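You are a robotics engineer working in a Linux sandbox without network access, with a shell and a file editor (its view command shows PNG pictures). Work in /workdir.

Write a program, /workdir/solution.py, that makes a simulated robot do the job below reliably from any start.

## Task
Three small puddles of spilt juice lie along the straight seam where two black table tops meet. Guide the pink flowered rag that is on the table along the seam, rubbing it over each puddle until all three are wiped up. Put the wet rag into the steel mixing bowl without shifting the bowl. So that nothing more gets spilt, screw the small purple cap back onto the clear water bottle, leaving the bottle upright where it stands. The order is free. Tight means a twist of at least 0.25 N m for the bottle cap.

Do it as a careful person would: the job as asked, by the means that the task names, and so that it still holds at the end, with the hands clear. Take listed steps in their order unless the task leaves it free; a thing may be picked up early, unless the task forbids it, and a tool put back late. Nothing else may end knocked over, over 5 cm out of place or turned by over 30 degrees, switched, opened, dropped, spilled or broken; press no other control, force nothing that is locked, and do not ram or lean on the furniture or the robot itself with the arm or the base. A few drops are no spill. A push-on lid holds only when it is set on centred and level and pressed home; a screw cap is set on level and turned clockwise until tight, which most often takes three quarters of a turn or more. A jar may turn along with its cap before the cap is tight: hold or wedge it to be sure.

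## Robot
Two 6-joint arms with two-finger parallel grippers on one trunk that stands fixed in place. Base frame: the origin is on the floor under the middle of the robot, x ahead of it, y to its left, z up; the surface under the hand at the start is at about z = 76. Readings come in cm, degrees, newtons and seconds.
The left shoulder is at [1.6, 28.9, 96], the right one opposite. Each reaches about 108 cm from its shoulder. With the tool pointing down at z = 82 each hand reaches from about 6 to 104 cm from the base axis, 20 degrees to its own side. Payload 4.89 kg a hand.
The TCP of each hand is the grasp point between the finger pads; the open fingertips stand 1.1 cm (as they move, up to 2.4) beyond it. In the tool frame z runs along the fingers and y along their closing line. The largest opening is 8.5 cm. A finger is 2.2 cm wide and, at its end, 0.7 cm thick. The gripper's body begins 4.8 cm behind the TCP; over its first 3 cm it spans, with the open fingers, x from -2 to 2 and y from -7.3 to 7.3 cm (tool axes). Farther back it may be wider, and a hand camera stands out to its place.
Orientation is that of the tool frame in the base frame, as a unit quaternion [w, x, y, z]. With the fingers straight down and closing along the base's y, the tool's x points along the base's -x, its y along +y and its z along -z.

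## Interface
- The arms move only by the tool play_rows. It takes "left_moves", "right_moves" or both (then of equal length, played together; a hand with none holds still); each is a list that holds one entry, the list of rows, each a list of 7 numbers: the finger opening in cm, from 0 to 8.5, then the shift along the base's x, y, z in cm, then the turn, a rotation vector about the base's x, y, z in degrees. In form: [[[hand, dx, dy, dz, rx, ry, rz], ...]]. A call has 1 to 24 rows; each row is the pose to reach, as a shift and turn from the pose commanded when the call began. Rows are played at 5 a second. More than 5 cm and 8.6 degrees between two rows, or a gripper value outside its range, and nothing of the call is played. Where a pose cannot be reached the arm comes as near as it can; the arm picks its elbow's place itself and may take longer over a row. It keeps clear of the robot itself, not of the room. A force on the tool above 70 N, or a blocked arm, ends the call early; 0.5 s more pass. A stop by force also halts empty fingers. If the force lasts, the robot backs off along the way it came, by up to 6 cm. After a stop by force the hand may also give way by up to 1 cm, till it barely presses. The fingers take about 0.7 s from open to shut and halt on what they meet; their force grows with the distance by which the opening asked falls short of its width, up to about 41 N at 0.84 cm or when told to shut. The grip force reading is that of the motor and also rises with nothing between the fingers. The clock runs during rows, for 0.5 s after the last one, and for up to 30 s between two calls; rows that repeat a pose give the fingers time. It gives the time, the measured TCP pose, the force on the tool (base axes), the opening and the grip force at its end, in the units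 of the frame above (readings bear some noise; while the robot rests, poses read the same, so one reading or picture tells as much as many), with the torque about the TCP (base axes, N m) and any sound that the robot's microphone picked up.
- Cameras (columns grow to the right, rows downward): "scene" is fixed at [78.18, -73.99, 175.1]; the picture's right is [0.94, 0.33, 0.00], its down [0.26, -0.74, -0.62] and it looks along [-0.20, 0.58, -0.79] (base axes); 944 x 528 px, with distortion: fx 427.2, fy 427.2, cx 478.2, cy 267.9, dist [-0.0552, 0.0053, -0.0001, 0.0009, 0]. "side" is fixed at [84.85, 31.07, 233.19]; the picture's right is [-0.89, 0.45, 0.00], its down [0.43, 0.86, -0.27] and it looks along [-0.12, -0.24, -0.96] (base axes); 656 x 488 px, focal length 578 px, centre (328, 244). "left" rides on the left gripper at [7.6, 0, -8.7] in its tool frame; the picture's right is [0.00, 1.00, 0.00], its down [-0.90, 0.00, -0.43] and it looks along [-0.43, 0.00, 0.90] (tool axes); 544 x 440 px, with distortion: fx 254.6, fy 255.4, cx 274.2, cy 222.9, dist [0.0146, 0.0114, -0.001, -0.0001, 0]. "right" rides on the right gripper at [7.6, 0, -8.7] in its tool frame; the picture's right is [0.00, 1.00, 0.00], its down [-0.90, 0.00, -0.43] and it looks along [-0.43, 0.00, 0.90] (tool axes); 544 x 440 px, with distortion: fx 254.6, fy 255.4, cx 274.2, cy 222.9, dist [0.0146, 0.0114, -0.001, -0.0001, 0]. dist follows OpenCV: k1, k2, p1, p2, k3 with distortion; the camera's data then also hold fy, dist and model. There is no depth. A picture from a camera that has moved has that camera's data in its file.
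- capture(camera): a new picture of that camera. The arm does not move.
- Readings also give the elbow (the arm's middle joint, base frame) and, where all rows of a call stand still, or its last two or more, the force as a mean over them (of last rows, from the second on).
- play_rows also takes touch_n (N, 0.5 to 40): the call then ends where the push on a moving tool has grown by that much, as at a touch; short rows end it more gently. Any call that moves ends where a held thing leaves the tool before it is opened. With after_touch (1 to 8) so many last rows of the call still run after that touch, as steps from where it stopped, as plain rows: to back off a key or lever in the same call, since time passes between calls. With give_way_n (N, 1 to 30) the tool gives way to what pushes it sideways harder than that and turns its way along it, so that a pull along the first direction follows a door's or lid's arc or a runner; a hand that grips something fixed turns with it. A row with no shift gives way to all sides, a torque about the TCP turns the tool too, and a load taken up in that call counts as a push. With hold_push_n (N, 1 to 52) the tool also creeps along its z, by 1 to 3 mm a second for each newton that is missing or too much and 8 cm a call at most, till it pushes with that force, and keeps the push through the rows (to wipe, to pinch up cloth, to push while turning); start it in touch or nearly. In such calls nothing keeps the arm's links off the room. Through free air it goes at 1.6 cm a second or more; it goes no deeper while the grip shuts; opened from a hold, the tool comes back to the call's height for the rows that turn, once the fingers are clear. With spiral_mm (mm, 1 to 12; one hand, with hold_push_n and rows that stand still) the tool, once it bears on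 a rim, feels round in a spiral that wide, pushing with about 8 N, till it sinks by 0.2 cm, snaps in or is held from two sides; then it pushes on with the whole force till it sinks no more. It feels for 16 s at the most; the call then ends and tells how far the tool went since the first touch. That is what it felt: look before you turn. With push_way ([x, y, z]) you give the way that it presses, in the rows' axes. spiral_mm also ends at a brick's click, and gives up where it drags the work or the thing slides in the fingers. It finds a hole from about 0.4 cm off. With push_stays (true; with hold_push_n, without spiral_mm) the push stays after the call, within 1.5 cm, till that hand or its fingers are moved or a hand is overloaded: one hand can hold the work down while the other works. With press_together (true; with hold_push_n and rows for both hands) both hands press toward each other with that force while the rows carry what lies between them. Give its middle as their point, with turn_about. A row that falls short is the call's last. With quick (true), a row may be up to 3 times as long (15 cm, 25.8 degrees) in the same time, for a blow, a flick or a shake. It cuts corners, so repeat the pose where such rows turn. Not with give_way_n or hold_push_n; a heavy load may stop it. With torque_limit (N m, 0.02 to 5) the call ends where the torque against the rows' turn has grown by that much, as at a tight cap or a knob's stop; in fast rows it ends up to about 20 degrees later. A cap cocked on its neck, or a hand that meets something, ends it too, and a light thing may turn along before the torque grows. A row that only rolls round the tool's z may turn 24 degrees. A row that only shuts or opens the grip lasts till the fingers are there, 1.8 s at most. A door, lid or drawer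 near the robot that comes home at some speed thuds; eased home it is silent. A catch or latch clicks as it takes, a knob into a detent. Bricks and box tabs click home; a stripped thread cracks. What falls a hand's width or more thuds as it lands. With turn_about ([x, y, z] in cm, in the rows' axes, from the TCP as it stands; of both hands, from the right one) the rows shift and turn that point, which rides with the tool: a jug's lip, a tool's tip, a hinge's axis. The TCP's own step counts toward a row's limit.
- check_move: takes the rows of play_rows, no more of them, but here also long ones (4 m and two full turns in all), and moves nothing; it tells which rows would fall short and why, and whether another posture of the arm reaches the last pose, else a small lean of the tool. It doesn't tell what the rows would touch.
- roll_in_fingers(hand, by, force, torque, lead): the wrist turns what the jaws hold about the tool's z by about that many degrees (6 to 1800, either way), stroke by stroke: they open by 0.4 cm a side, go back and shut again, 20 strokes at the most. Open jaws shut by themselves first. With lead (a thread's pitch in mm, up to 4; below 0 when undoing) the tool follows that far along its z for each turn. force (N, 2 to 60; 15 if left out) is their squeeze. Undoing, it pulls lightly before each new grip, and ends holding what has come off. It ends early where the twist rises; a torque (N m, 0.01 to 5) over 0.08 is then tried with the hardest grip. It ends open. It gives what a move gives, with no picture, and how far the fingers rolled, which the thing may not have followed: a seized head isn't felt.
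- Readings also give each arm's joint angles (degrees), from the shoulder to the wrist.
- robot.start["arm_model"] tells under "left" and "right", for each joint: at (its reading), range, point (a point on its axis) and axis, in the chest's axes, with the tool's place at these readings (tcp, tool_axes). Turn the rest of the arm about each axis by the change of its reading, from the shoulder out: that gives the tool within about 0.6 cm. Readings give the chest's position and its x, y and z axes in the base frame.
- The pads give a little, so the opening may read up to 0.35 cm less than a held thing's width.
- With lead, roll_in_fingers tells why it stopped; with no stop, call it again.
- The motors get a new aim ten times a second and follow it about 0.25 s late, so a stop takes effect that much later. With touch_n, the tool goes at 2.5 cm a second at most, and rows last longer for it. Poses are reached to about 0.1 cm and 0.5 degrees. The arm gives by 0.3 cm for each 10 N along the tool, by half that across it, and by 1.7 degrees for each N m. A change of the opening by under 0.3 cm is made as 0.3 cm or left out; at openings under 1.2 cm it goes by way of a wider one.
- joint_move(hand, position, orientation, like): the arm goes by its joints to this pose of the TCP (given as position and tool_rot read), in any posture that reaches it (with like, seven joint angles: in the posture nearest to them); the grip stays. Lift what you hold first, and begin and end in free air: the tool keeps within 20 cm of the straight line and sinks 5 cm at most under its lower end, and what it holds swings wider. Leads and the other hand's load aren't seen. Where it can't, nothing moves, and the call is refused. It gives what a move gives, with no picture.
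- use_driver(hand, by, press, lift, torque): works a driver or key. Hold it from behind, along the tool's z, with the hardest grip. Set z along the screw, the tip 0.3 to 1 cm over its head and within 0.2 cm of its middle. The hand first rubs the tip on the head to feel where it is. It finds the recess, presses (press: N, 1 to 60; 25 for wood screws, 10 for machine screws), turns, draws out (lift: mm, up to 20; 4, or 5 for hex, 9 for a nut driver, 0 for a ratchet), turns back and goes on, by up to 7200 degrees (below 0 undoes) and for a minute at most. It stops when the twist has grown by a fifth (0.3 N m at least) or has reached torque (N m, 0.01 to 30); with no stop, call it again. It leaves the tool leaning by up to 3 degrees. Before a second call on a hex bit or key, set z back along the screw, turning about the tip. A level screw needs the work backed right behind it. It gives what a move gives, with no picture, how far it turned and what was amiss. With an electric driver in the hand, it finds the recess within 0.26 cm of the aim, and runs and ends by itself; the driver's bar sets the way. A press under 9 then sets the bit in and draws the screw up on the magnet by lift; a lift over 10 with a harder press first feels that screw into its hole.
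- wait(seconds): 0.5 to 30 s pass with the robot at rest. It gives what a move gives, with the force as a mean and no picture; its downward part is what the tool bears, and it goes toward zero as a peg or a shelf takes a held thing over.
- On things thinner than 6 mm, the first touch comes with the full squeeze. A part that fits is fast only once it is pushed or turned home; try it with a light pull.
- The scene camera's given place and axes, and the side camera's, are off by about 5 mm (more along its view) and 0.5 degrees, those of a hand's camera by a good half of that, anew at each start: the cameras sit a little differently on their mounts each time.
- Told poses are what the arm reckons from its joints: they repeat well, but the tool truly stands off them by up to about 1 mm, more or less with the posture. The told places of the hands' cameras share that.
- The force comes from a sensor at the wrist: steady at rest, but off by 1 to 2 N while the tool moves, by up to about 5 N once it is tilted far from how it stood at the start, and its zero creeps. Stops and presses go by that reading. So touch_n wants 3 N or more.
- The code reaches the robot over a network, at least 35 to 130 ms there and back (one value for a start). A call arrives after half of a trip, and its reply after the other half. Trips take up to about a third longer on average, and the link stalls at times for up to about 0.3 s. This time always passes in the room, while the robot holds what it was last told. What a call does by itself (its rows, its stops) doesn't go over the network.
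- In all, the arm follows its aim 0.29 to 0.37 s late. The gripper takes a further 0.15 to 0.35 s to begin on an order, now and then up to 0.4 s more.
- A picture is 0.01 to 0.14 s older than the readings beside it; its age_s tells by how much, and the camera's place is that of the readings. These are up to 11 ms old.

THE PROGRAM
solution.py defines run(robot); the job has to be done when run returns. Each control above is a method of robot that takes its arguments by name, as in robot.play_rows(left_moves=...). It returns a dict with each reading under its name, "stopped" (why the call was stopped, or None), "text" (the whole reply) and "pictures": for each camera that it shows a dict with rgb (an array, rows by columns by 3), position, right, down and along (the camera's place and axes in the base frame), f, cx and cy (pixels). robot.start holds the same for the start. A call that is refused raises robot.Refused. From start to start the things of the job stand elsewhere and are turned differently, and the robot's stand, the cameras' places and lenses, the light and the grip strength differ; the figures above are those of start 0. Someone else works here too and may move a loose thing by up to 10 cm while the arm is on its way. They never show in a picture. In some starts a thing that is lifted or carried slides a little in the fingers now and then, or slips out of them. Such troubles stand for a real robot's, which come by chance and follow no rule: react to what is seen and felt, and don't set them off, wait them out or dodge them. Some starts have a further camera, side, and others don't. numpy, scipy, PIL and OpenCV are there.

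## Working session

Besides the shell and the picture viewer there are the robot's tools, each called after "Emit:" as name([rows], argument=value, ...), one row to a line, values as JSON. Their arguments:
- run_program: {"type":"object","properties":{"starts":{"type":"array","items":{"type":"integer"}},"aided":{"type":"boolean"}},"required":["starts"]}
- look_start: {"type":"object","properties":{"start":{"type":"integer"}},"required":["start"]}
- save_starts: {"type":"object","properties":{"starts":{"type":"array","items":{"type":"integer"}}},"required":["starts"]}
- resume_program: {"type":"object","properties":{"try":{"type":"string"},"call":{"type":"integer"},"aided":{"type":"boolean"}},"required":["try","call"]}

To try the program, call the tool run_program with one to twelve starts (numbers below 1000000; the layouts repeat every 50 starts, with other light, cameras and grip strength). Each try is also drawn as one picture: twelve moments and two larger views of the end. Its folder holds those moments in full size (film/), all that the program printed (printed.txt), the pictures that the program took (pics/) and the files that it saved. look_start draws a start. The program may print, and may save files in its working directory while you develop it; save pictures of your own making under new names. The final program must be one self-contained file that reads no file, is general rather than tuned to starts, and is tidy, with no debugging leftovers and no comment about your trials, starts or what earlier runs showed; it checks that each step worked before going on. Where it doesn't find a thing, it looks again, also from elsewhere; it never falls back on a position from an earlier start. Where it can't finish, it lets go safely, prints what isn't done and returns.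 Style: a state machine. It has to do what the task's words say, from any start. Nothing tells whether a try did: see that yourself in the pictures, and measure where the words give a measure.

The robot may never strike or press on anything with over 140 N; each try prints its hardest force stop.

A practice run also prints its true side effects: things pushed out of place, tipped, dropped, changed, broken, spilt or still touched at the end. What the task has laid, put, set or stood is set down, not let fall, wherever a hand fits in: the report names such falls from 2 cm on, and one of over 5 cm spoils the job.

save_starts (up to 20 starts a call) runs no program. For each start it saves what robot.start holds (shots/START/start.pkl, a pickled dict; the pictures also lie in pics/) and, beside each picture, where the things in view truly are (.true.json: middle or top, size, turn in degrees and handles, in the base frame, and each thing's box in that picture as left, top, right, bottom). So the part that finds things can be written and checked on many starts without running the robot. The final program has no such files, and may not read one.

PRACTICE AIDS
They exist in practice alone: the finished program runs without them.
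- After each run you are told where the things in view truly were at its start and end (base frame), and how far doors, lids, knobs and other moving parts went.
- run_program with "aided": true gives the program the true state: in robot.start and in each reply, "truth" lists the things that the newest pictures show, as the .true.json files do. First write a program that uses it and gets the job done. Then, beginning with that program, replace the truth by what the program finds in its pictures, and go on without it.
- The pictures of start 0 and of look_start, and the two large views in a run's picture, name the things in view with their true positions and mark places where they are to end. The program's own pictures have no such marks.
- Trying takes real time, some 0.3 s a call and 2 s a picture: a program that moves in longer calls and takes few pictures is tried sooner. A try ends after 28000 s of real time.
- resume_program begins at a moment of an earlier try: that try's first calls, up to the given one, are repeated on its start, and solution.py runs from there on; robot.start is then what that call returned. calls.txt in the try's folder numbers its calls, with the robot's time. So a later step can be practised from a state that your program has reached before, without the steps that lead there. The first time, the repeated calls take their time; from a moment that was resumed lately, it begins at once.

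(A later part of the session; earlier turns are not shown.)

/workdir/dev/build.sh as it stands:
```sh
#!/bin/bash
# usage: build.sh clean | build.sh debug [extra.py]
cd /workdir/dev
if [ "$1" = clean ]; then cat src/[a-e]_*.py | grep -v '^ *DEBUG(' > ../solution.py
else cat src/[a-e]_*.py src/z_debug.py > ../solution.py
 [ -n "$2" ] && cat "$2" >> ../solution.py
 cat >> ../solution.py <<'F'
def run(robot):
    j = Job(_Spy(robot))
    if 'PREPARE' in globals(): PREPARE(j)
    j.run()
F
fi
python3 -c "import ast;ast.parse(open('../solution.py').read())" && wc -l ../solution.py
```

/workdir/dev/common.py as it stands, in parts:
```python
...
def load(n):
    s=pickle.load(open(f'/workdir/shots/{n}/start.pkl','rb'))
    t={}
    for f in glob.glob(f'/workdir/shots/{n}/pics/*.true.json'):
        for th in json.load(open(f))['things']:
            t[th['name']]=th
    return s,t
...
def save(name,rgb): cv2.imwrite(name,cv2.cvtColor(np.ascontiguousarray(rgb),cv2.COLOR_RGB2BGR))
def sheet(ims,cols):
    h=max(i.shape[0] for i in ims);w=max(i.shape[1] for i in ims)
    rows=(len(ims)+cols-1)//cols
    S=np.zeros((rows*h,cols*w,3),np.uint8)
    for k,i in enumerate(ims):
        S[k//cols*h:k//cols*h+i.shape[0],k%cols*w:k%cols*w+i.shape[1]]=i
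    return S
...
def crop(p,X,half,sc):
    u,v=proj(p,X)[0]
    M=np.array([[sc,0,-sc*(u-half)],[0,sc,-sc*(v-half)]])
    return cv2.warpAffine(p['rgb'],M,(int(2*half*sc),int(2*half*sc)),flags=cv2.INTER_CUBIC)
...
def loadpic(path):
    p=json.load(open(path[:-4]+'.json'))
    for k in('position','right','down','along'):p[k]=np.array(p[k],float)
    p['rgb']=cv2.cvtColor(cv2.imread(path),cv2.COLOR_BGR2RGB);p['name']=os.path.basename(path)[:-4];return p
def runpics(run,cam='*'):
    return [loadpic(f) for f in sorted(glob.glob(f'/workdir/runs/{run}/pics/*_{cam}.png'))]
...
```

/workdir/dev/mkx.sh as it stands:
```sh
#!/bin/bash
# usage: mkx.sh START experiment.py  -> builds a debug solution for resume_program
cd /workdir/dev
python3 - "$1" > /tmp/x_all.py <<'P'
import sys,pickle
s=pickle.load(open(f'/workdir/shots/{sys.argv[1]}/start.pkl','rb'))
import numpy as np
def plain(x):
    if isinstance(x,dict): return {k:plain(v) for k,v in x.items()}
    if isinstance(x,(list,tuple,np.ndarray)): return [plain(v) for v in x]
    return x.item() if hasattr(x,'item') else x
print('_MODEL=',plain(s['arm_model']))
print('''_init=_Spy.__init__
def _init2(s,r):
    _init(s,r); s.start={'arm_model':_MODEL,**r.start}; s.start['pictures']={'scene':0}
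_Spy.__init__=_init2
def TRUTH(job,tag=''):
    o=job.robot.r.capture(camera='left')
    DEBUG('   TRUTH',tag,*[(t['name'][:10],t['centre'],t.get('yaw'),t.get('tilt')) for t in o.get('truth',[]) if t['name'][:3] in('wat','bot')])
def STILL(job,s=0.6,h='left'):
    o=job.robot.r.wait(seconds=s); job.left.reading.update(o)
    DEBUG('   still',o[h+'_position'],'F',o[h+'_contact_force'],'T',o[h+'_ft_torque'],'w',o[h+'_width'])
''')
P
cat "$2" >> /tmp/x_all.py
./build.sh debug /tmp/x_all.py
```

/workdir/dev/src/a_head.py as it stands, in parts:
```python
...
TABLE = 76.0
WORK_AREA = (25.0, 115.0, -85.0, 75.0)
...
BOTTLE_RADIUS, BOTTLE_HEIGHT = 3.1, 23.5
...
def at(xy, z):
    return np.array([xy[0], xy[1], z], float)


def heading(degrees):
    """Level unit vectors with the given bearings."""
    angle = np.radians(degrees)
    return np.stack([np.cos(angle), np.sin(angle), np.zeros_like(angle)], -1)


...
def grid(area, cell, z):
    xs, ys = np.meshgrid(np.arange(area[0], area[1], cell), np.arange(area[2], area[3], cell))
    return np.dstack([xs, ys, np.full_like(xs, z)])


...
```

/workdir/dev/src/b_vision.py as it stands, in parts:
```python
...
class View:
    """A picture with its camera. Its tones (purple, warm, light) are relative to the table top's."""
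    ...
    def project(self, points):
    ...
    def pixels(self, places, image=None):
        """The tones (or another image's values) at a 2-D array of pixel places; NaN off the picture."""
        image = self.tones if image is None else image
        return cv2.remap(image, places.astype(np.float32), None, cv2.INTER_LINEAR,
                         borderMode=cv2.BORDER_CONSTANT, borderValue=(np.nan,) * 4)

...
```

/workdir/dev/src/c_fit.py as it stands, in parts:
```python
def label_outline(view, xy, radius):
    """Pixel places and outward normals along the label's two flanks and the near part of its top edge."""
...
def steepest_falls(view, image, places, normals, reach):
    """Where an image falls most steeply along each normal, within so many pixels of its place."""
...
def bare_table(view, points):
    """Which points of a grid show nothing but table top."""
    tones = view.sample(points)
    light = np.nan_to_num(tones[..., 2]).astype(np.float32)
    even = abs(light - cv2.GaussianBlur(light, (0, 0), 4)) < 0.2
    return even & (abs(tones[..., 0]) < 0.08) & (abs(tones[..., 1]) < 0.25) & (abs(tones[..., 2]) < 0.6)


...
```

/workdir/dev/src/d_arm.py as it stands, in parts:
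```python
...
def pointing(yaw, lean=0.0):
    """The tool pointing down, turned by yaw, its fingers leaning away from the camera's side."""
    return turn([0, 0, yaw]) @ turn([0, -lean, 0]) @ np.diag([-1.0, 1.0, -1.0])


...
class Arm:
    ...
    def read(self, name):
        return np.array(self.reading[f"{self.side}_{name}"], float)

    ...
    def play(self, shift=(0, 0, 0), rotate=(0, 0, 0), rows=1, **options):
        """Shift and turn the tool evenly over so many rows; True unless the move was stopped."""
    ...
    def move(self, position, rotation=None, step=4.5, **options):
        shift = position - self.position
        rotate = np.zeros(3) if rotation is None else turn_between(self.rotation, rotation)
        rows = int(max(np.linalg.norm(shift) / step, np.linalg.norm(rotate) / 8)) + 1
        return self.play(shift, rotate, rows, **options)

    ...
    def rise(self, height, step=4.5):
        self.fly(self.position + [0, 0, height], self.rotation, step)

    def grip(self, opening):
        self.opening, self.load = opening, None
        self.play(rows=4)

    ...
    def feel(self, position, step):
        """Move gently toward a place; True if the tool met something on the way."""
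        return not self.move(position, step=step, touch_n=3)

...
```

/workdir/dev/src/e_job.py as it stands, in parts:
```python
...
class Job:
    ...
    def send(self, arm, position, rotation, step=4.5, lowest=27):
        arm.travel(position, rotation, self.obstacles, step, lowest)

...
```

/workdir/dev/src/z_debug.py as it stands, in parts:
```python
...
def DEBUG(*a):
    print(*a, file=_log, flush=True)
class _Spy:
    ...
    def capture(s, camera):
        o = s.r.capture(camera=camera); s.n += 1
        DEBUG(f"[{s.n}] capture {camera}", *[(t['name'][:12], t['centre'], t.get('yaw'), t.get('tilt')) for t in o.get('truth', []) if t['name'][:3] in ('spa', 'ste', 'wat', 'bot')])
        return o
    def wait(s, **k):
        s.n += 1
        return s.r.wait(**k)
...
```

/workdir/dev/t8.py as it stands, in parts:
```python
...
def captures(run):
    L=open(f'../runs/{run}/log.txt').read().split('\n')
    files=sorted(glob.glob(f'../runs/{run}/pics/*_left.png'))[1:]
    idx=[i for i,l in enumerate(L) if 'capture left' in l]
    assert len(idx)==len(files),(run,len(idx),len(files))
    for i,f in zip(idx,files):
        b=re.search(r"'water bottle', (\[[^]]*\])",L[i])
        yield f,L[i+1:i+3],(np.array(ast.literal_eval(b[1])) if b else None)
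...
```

View /tmp/a.png

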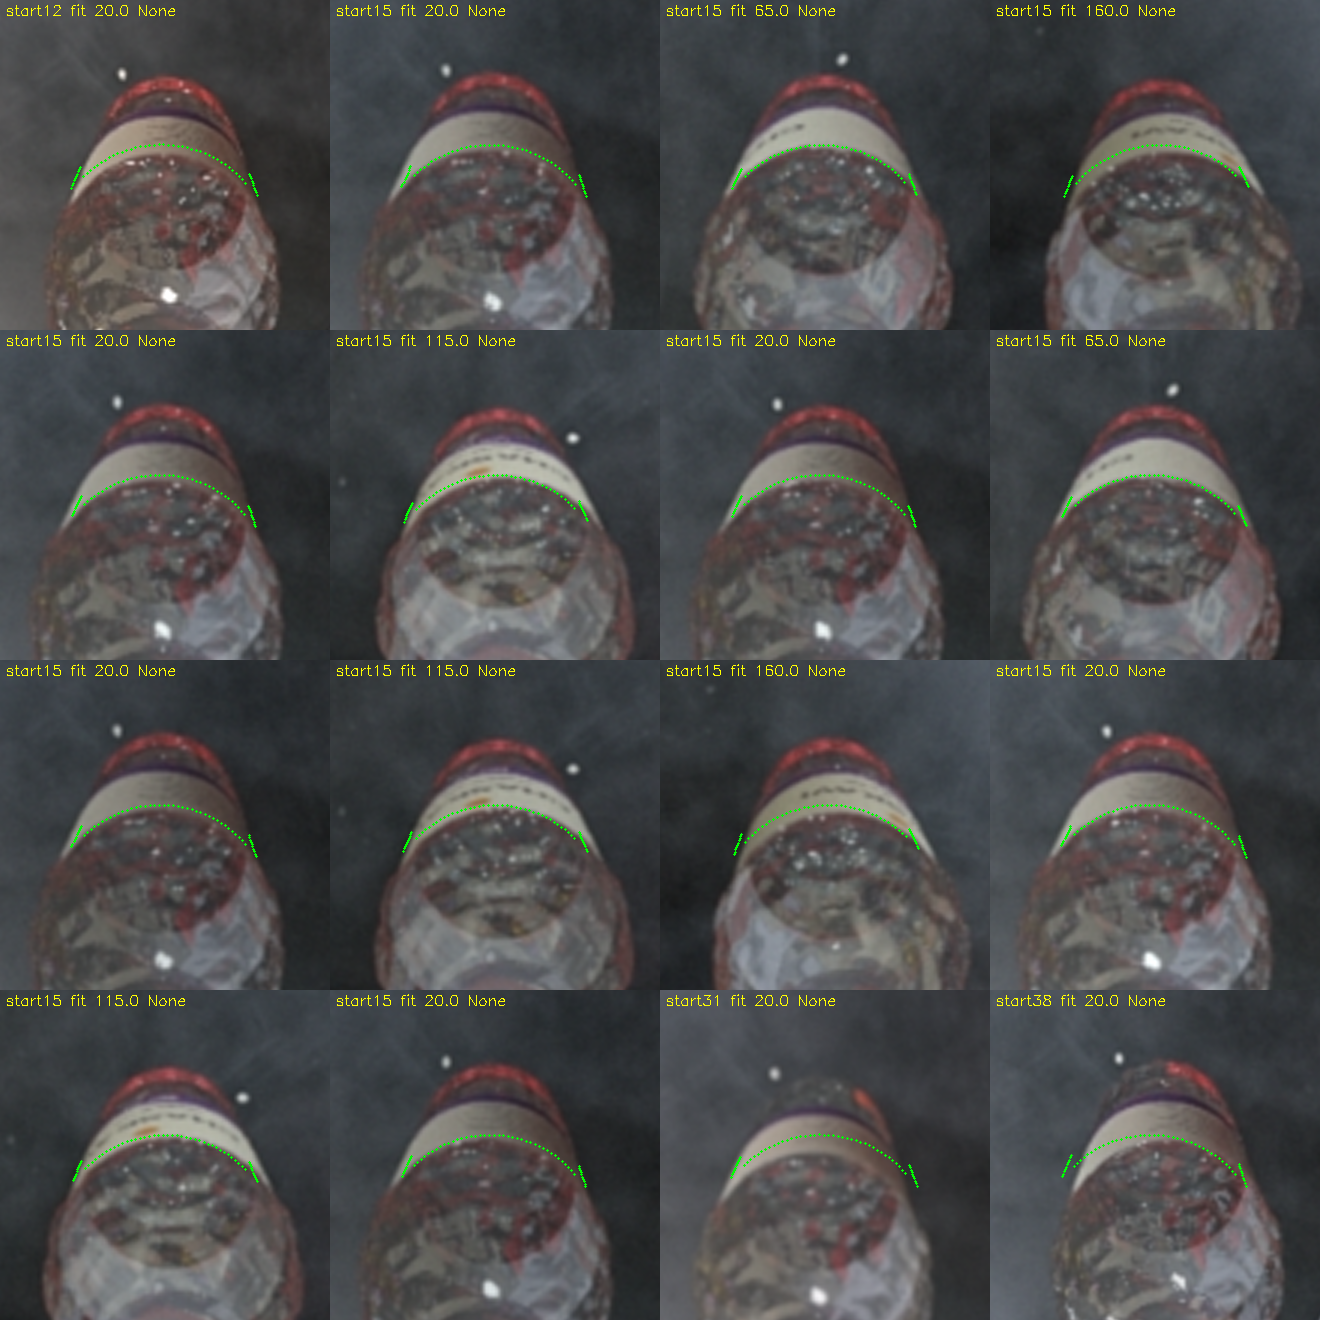

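```bash
cd /workdir/dev; cat > t9.py <<'F'
from t8 import *
import t8
DATA=[]
for run in sorted(os.path.basename(d) for d in glob.glob('../runs/015_*')):
    L=open(f'../runs/{run}/log.txt').read().split('\n')
    i=[k for k,l in enumerate(L) if 'start_thread' in l][0]
    pk=L[i-1]; ax=[l for l in L[:i] if l.startswith('axis')][-1]
    num=lambda s:[float(x) for x in re.findall(r'-?\d+\.\d*(?:e-?\d+)?',s)]
    seat=np.array(num(ax)[:2])+num(pk)[2:4]
    grp=[]
    for f,nxt,b in captures(run):
        fit=[l for l in nxt if l.startswith('fit')]
        if fit:
            yaw=float(fit[0].split()[1])
            if yaw==20: grp=[]; DATA.append((run,seat,grp))
            grp.append((yaw,View(loadpic(f))))
def fitb(view,xy,chan,free=True,thr=.7):
    creamy=chan(view.rgb).astype(np.float32)
    change=np.zeros(3)
    def outline(trial): return label_outline(view, xy + trial[:2], BOTTLE_RADIUS + trial[2])
    rb=.2 if free else 1e-3
    for reach in (10.0, 5.0, 2.5, 2.0):
        places, normals = outline(change)
        edges = steepest_falls(view, creamy, places, normals, reach)
        fit = least_squares(lambda trial: np.sum((outline(trial)[0] - edges) * normals, 1), change,loss="soft_l1", f_scale=0.2, bounds=([-2, -2, -rb], [2, 2, rb]))
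        change = fit.x
    return xy + change[:2], np.mean(abs(fit.fun) < 0.5), change[2]
CH={'old':lambda c:c@np.float32([1,.5,-1]),'G':lambda c:c[...,1],'G-.5B':lambda c:c@np.float32([0,1,-.5]),'G-.75B':lambda c:c@np.float32([0,1,-.75]),
 'min-.7B':lambda c:np.minimum(c[...,0],c[...,1]*1.08)-.7*c[...,2],'mix':lambda c:c@np.float32([.3,1,-.9]),'logG':lambda c:np.log(c[...,1]+8)-.6*np.log(c[...,2]+8)}
if __name__=='__main__':
  for name,ch in CH.items():
   for free in (True,):
    errs=[];inl=[];res=[];rad=[]
    for run,seat,grp in DATA:
        E=[];P=[]
        for yaw,v in grp:
            p,q,r=fitb(v,seat+[.3,.3],ch,free); inl.append(q);rad.append(r)
            if q>.7: E.append(np.c_[np.eye(2),pointing(yaw)[:2,:2]]);P.append(p)
        if len(P)>=3:
            E=np.vstack(E);P=np.concatenate(P);s=np.linalg.lstsq(E,P,rcond=None)[0]
            errs.append(seat-s[:2]);res.append(abs(E@s-P).max())
    errs=np.array(errs);inl=np.array(inl)
    print(name,free,'n',len(errs),'/',len(DATA),'fail',(inl<=.7).sum(),'inl',np.percentile(inl,[0,10,50]).round(2),'bias',errs.mean(0).round(3),'sd',errs.std(0).round(3),'res',np.mean(res).round(3),np.max(res).round(3),'rad',np.mean(rad).round(3),np.std(rad).round(3))
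F
python3 t9.py
```

```text
old True n 12 / 17 fail 17 inl [0.37 0.5  0.82] bias [-0.023  0.059] sd [0.042 0.08 ] res 0.028 0.048 rad 0.141 0.063
G True n 13 / 17 fail 12 inl [0.63 0.67 0.87] bias [-0.02   0.068] sd [0.059 0.081] res 0.041 0.068 rad 0.138 0.069
G-.5B True n 13 / 17 fail 12 inl [0.6  0.68 0.86] bias [-0.025  0.068] sd [0.056 0.081] res 0.038 0.059 rad 0.141 0.065
G-.75B True n 11 / 17 fail 14 inl [0.58 0.68 0.86] bias [-0.023  0.045] sd [0.047 0.07 ] res 0.038 0.056 rad 0.144 0.062
min-.7B True n 11 / 17 fail 20 inl [0.57 0.63 0.83] bias [-0.018  0.046] sd [0.043 0.068] res 0.038 0.065 rad 0.143 0.062
mix True n 12 / 17 fail 16 inl [0.63 0.68 0.86] bias [-0.026  0.057] sd [0.043 0.082] res 0.031 0.054 rad 0.142 0.064
logG True n 11 / 17 fail 24 inl [0.47 0.6  0.78] bias [-0.02   0.047] sd [0.056 0.069] res 0.031 0.059 rad 0.17 0.045
```

```bash
cd /workdir/dev; cat > t10.py <<'F'
from t9 import *
import t9
rng=np.random.default_rng(0)
ch=CH['mix']
for R0,free in ((3.1,True),(3.25,True),(3.25,False),(3.35,False),(3.15,False)):
    t9.BOTTLE_RADIUS=R0
    errs=[];inl=[];res=[];rad=[]
    for run,seat,grp in DATA:
        E=[];P=[]
        for yaw,v in grp:
            p,q,r=fitb(v,seat+[.3,.3],ch,free); inl.append(q);rad.append(r)
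            if q>.5: E.append(np.c_[np.eye(2),pointing(yaw)[:2,:2]]);P.append(p)
        if len(P)>=3:
            E=np.vstack(E);P=np.concatenate(P);s=np.linalg.lstsq(E,P,rcond=None)[0]
            errs.append(seat-s[:2]);res.append(abs(E@s-P).max())
    errs=np.array(errs);inl=np.array(inl)
    print(R0,free,'n',len(errs),'inl',np.percentile(inl,[0,10,50]).round(2),'bias',errs.mean(0).round(3),'sd',errs.std(0).round(3),'res',np.mean(res).round(3),np.max(res).round(3),'rad',np.mean(rad).round(3),np.std(rad).round(3))
    print(errs[:,1].round(2))
t9.BOTTLE_RADIUS=3.25
out=[]
for run,seat,grp in DATA:
    for yaw,v in grp:
        p0,q0,_=fitb(v,seat,ch)
        for d in (1,2,3,6):
            p,q,_=fitb(v,seat+d*heading(rng.uniform(0,360))[:2],ch); out.append((d,np.linalg.norm(p-p0),q))
out=np.array(out)
for d in (1,2,3,6):
    o=out[out[:,0]==d]; bad=o[:,1]>.2
    print(d,'converged',1-bad.mean(),'bad inliers',np.sort(o[bad,2])[::-1][:8].round(2))
F
python3 t10.py
```

```text
3.1 True n 17 inl [0.63 0.68 0.86] bias [-0.026  0.099] sd [0.039 0.084] res 0.035 0.054 rad 0.142 0.064
[ 0.02  0.1  -0.04  0.2   0.18  0.2   0.19  0.18  0.18 -0.01  0.14  0.01
  0.05  0.03 -0.01  0.16  0.12]
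3.25 True n 17 inl [0.65 0.74 0.92] bias [-0.018  0.095] sd [0.035 0.081] res 0.041 0.056 rad 0.026 0.102
[ 0.02  0.1  -0.05  0.19  0.18  0.18  0.17  0.17  0.17 -0.01  0.14  0.01
  0.05  0.02 -0.01  0.16  0.12]
3.25 False n 17 inl [0.32 0.58 0.72] bias [-0.039  0.104] sd [0.037 0.083] res 0.024 0.041 rad 0.0 0.001
[ 0.03  0.11 -0.06  0.2   0.18  0.2   0.19  0.18  0.19 -0.    0.15  0.02
  0.06  0.03  0.    0.17  0.12]
3.35 False n 12 inl [0.17 0.34 0.71] bias [-0.044  0.148] sd [0.043 0.056] res 0.02 0.029 rad -0.0 0.001
[0.04 0.12 0.2  0.19 0.2  0.18 0.18 0.18 0.15 0.03 0.17 0.13]
3.15 False n 17 inl [0.5  0.55 0.67] bias [-0.035  0.101] sd [0.036 0.08 ] res 0.026 0.044 rad 0.001 0.001
[ 0.03  0.1  -0.04  0.2   0.18  0.19  0.19  0.18  0.14 -0.    0.15  0.02
  0.05  0.04 -0.01  0.17  0.13]
1 converged 0.6470588235294117 bad inliers [0.83 0.72 0.7  0.68 0.63 0.52 0.5  0.5 ]
2 converged 0.0 bad inliers [0.67 0.57 0.5  0.5  0.45 0.45 0.45 0.45]
3 converged 0.0 bad inliers [0.55 0.52 0.5  0.48 0.48 0.48 0.47 0.47]
6 converged 0.0 bad inliers [0.67 0.65 0.55 0.55 0.48 0.48 0.47 0.45]
```

```bash
cd /workdir/dev; grep -B2 "===== aim_cap" ../runs/015_start12/log.txt | cut -c1-200; grep -E "^(survey|bottle)" ../runs/015_start12/log.txt; cat > x_e5.py <<'F'
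def _cap(self):
    for cam in ('left','scene','side'):
        try: o=self.robot.r.capture(camera=cam)
        except Exception: continue
        for t in o.get('truth',[]):
            if t['name']=='bottle cap':
                DEBUG('   CAP',cam,{k:v for k,v in t.items() if k in('centre','yaw','tilt','size','up')}); return t
def _run(self):
    arm=self.left; arm.opening=0
    self.bucket=np.array([60.6,50.3]); self.bottle=np.array([92.2,41.1]); self.bowl=np.array(_BOWL)
    rng=np.random.default_rng(1)
    for k in range(16):
        goal=np.array([78,2.,103+5*rng.random()]) if k<9 else np.array([92.2+rng.normal()*.4,41.1+rng.normal()*.4,103])
        self.send(arm,goal,pointing(90))
        arm.opening=3.6
        if k%2 and k<9: arm.play((-12,6,0),rows=4)
        else: arm.play(rows=3)
        self.robot.r.wait(seconds=3)
        arm.grip(5.2)
        DEBUG('DROP',k,goal)
        t=_cap(self)
        if t is None: break
        c=np.array(t['centre'])
        if c[2]>78 or c[2]<75: break
        yaw=90 if c[1]>25 else 0
        for h in (27,8):
            self.send(arm,at(c,TABLE+h),pointing(yaw),lowest=27); t=_cap(self) or t
        c=np.array(t['centre'])
        arm.move(at(c,TABLE+4),pointing(yaw),step=2,touch_n=4)
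        arm.feel(at(c,TABLE+2.5),.3)
        arm.grip(0); arm.rise(4)
        if not 1<arm.width<3.5: break
Job.run=_run
F
python3 - <<'F'
from common import *
s,t=load(12); print(t['steel mixing bowl']['centre'], t['bottle cap'])
open('x_e5.py','a').write(f"_BOWL={t['steel mixing bowl']['centre'][:2]}\n")
F
./mkx.sh 12 x_e5.py
```

```text
[44] capture left ('spare flower', [96.3, -42.1, 76.7], None, None) ('steel mixing', [58.9, -2.3, 82.2], -170.0, 0) ('water bottle', [92.2, 41.1, 87.8], 38.0, 0) ('bottle cap', [85.0, 1.2, 76.7], 167.
[45] 67.2 l 3x[0.0, 0.0, 0.0, 4.0, 0.0, 0.0, 0.0]  -> [85.01, 1.23, 82.53] yaw 90.3 lean [0.2, -0.1] F [-0.6, 0.2, -0.5] T [0.0, -0.08, 0.02] w 3.04 g 34.4 
===== aim_cap
survey [60.5 50. ] [58.694 -2.185] [[ 53.753 -34.96 ]
bottle [92.064 41.436] [92.5 41. ]
[58.9, -2.3, 82.2] {'name': 'bottle cap', 'centre': [62.0, 22.0, 76.7], 'size': [3.1, 3.0, 1.4], 'yaw': 90.0, 'tilt': 0, 'foot_top_z': [76.0, 77.4], 'box': [281, 189, 296, 205]}
1234 ../solution.py
```

```bash
cd /workdir/dev; sed -i 's/np.array(\[78,2.,103/np.array([85,-6.,103/; s/arm.play((-12,6,0),rows=4)/arm.play((-3,13,0),rows=4)/' x_e5.py; ./mkx.sh 12 x_e5.py
```

```text
1234 ../solution.py
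```

Emit:
resume_program(try="015_start12", call=45, aided=true)

```text
start 12: the program ran to its end; ended at 115 s after 30 calls; force stops 0; side effects: bottle/cap tipped; bottle/cap was dropped, not set down; picture: runs/022_start12/film.png
truly, at the start (base frame, cm): spare flowered rag middle [96.3, -42.1, 76.7], its own corners [[97.7, -27.9, 76.1], [90.5, -42.9, 76.2], [94.2, -55.9, 76.2], [99.5, -40.6, 78.5]], 41% lying open; steel mixing bowl middle [58.9, -2.3, 82.2], turned -170.0 degrees; water bottle middle [92.2, 41.1, 87.8], turned 38.0 degrees; bucket lid middle [60.6, 50.3, 103.8], turned 90.0 degrees; bottle cap middle [62.0, 22.0, 76.7], turned 90.0 degrees; red bucket middle [60.6, 50.3, 88.8], turned 90.0 degrees
truly, at the end (base frame, cm): spare flowered rag middle [96.3, -42.1, 76.7], its own corners [[97.7, -27.9, 76.1], [90.5, -42.9, 76.2], [94.2, -55.9, 76.2], [99.5, -40.6, 78.5]], 41% lying open; steel mixing bowl middle [58.9, -2.3, 82.2], turned -170.0 degrees; water bottle middle [92.2, 41.1, 87.8], turned 38.0 degrees; bottle cap middle [90.8, -15.4, 76.7], turned -172.0 degrees; fondant heart middle [107.4, -12.2, 76.1], turned -175.0 degrees; curled film scrap middle [108.4, -15.9, 76.2], turned 75.0 degrees; cake scraper middle [109.7, -26.4, 76.2], turned 90.0 degrees; torn wrapper middle [87.1, 11.3, 76.0], its own corners [[89.1, 7.7, 76.0], [87.9, 15.4, 76.0], [85.1, 15.0, 76.1], [86.3, 7.3, 76.0]], 100% lying open; tape dispenser middle [106.9, 4.9, 81.1], turned 124.0 degrees; birthday candle pack middle [81.7, 20.8, 76.9], turned 90.0 degrees
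truly, parts that move: carton lid turns from 0 (shut) to 115 (open) degrees: -0 at the start, -0 to -0 on the way, -0 at the end
```

```bash
cd /workdir/runs; d=$(ls -d 0*_start12 | tail -1); echo $d; grep -E "DROP|CAP" $d/log.txt | cut -c1-200; tail -4 $d/log.txt | cut -c1-200
```

```text
022_start12
DROP 0 [ 85.     -6.    105.559]
   CAP left {'centre': [85.6, -7.0, 76.7], 'size': [3.1, 3.0, 1.4], 'yaw': 170.0, 'tilt': 0}
   CAP left {'centre': [85.6, -7.0, 76.7], 'size': [3.1, 3.0, 1.4], 'yaw': 170.0, 'tilt': 0}
   CAP left {'centre': [85.6, -7.0, 76.7], 'size': [3.1, 3.0, 1.4], 'yaw': 170.0, 'tilt': 0}
DROP 1 [ 85.     -6.    107.752]
   CAP left {'centre': [90.8, -15.4, 76.7], 'size': [3.1, 3.0, 1.4], 'yaw': -172.0, 'tilt': 180}
   CAP left {'centre': [90.8, -15.4, 76.7], 'size': [3.1, 3.0, 1.4], 'yaw': -172.0, 'tilt': 180}
   CAP left {'centre': [90.8, -15.4, 76.7], 'size': [3.1, 3.0, 1.4], 'yaw': -172.0, 'tilt': 180}
[19] 110.2 l 3x[5.2, 2.45, -1.65, -4.03, 11.17, 16.7, -0.23] {'touch_n': 4} -> [88.52, -13.83, 83.8] yaw 1.7 lean [15.6, -10.1] F [-1.1, -0.6, 0.0] T [0.1, -0.1, 0.04] w 5.2 g 0.0  left hand out of re
[20] 111.7 l 20x[5.2, 2.28, -1.57, -5.3, 0.0, 0.0, 0.0] {'touch_n': 3} -> [88.64, -13.96, 82.99] yaw 1.7 lean [15.7, -10.3] F [-1.2, -0.7, -0.1] T [0.13, -0.14, 0.03] w 5.2 g 0.0  left hand out of rea
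[21] 114.0 l 4x[0.0, 0.0, 0.0, 0.0, 0.0, 0.0, 0.0]  -> [88.63, -13.96, 82.98] yaw 1.7 lean [15.7, -10.3] F [-1.0, -0.9, -0.3] T [0.13, -0.14, 0.05] w 0.0 g 25.4 
[22] 114.9 l 1x[0.0, 0.0, 0.0, 4.0, -1.12, -1.66, -0.0]  -> [88.7, -13.9, 86.95] yaw 2.1 lean [17.2, -11.2] F [-0.3, -0.5, -0.1] T [0.07, -0.02, 0.01] w 0.0 g 25.8 
```

```bash
cd /workdir/dev; cat > /tmp/v.py <<'F'
import sys; sys.path.insert(0,'/workdir/dev')
from common import *
P=runpics('022_start12','left'); print([p['name'] for p in P])
P=P[-6:]
ims=[crop(p,[85.6,-7,77] if i<3 else [90.8,-15.4,77],45,4) for i,p in enumerate(P)]
save('/tmp/a.png',sheet(ims,3))
F
python3 /tmp/v.py
```

```text
['064_left', '067_left', '070_left', '083_left', '085_left', '089_left']
```

View /tmp/a.png

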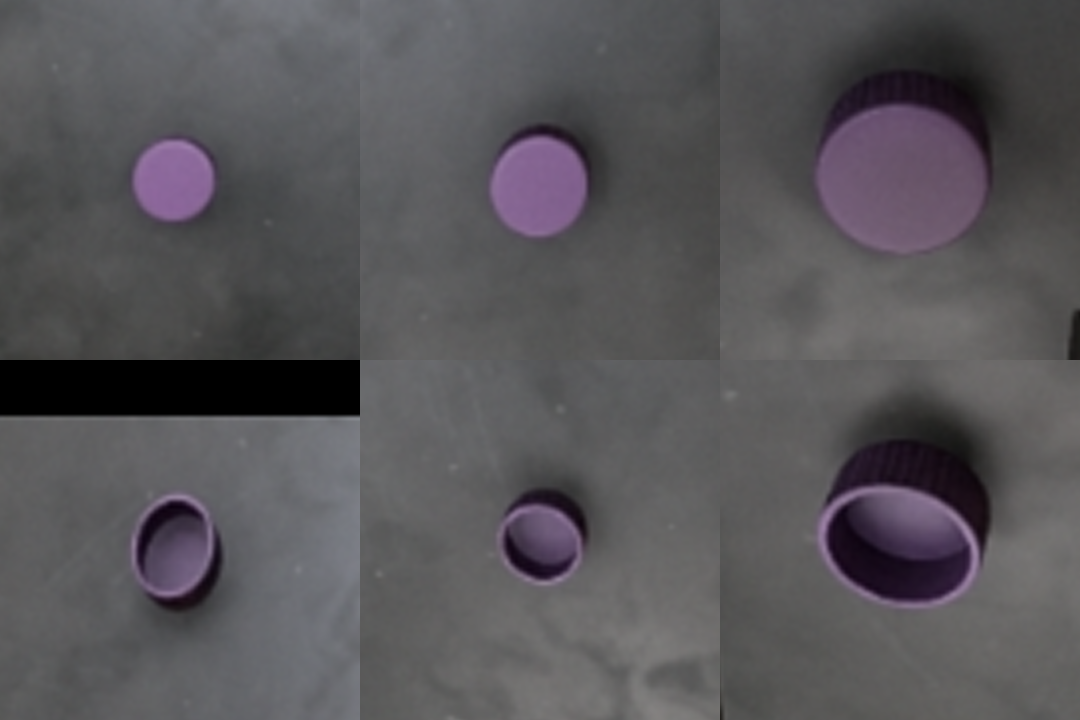

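```bash
cd /workdir/dev; cat > t11.py <<'F'
from t8 import *
ims=[]
for run,names in (('015_start49',['043_left','044_right','045_scene','046_side']),('015_start12',None),('015_start0',None)):
    if names is None:
        fs=sorted(glob.glob(f'../runs/{run}/pics/*.png')); k=[i for i,f in enumerate(fs) if 'right' in f and not os.path.basename(f).startswith('000')][1]
        names=[os.path.basename(f)[:-4] for f in fs[k-1:k+3]]
    print(names)
    P=[loadpic(f'../runs/{run}/pics/{n}.png') for n in names]; V=[View(p) for p in P]
    pts=grid(WORK_AREA,.5,TABLE)
    B=[bare_table(v,pts) for v in V]
    bare=np.any(B,0)
    rgb=np.nan_to_num(V[0].pixels(V[0].project(pts),V[0].rgb)); r2=np.nan_to_num(V[2].pixels(V[2].project(pts),V[2].rgb))
    d=cv2.distanceTransform(bare.astype(np.uint8),cv2.DIST_L2,5)*.5
    m=np.dstack([bare*90+(d>5.5)*80+(d>7.5)*80]*3)
    ims+=[cv2.resize(x.astype(np.uint8)[::-1],None,fx=1.5,fy=1.5,interpolation=0) for x in (r2,m)]
save('/tmp/a.png',sheet(ims,6))
s,t=load(0)
for k,v in t.items(): print(k,v.get('centre'),v.get('size'),v.get('yaw'),v.get('foot_top_z'))
F
python3 t11.py
```

```text
['043_left', '044_right', '045_scene', '046_side']
['008_left', '009_right', '010_scene', '011_side']
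['008_left', '010_right', '011_scene', '012_side']
spare flowered rag [91.3, -47.1, 76.7] None None None
steel mixing bowl [60.2, -11.1, 82.2] [26.0, 25.6, 12.5] -50.0 [76.0, 88.5]
water bottle [87.2, 36.1, 87.8] [6.1, 5.9, 23.5] 38.0 [76.0, 99.5]
bucket lid [55.6, 45.3, 103.8] [28.6, 28.6, 4.3] 90.0 [101.6, 105.9]
```

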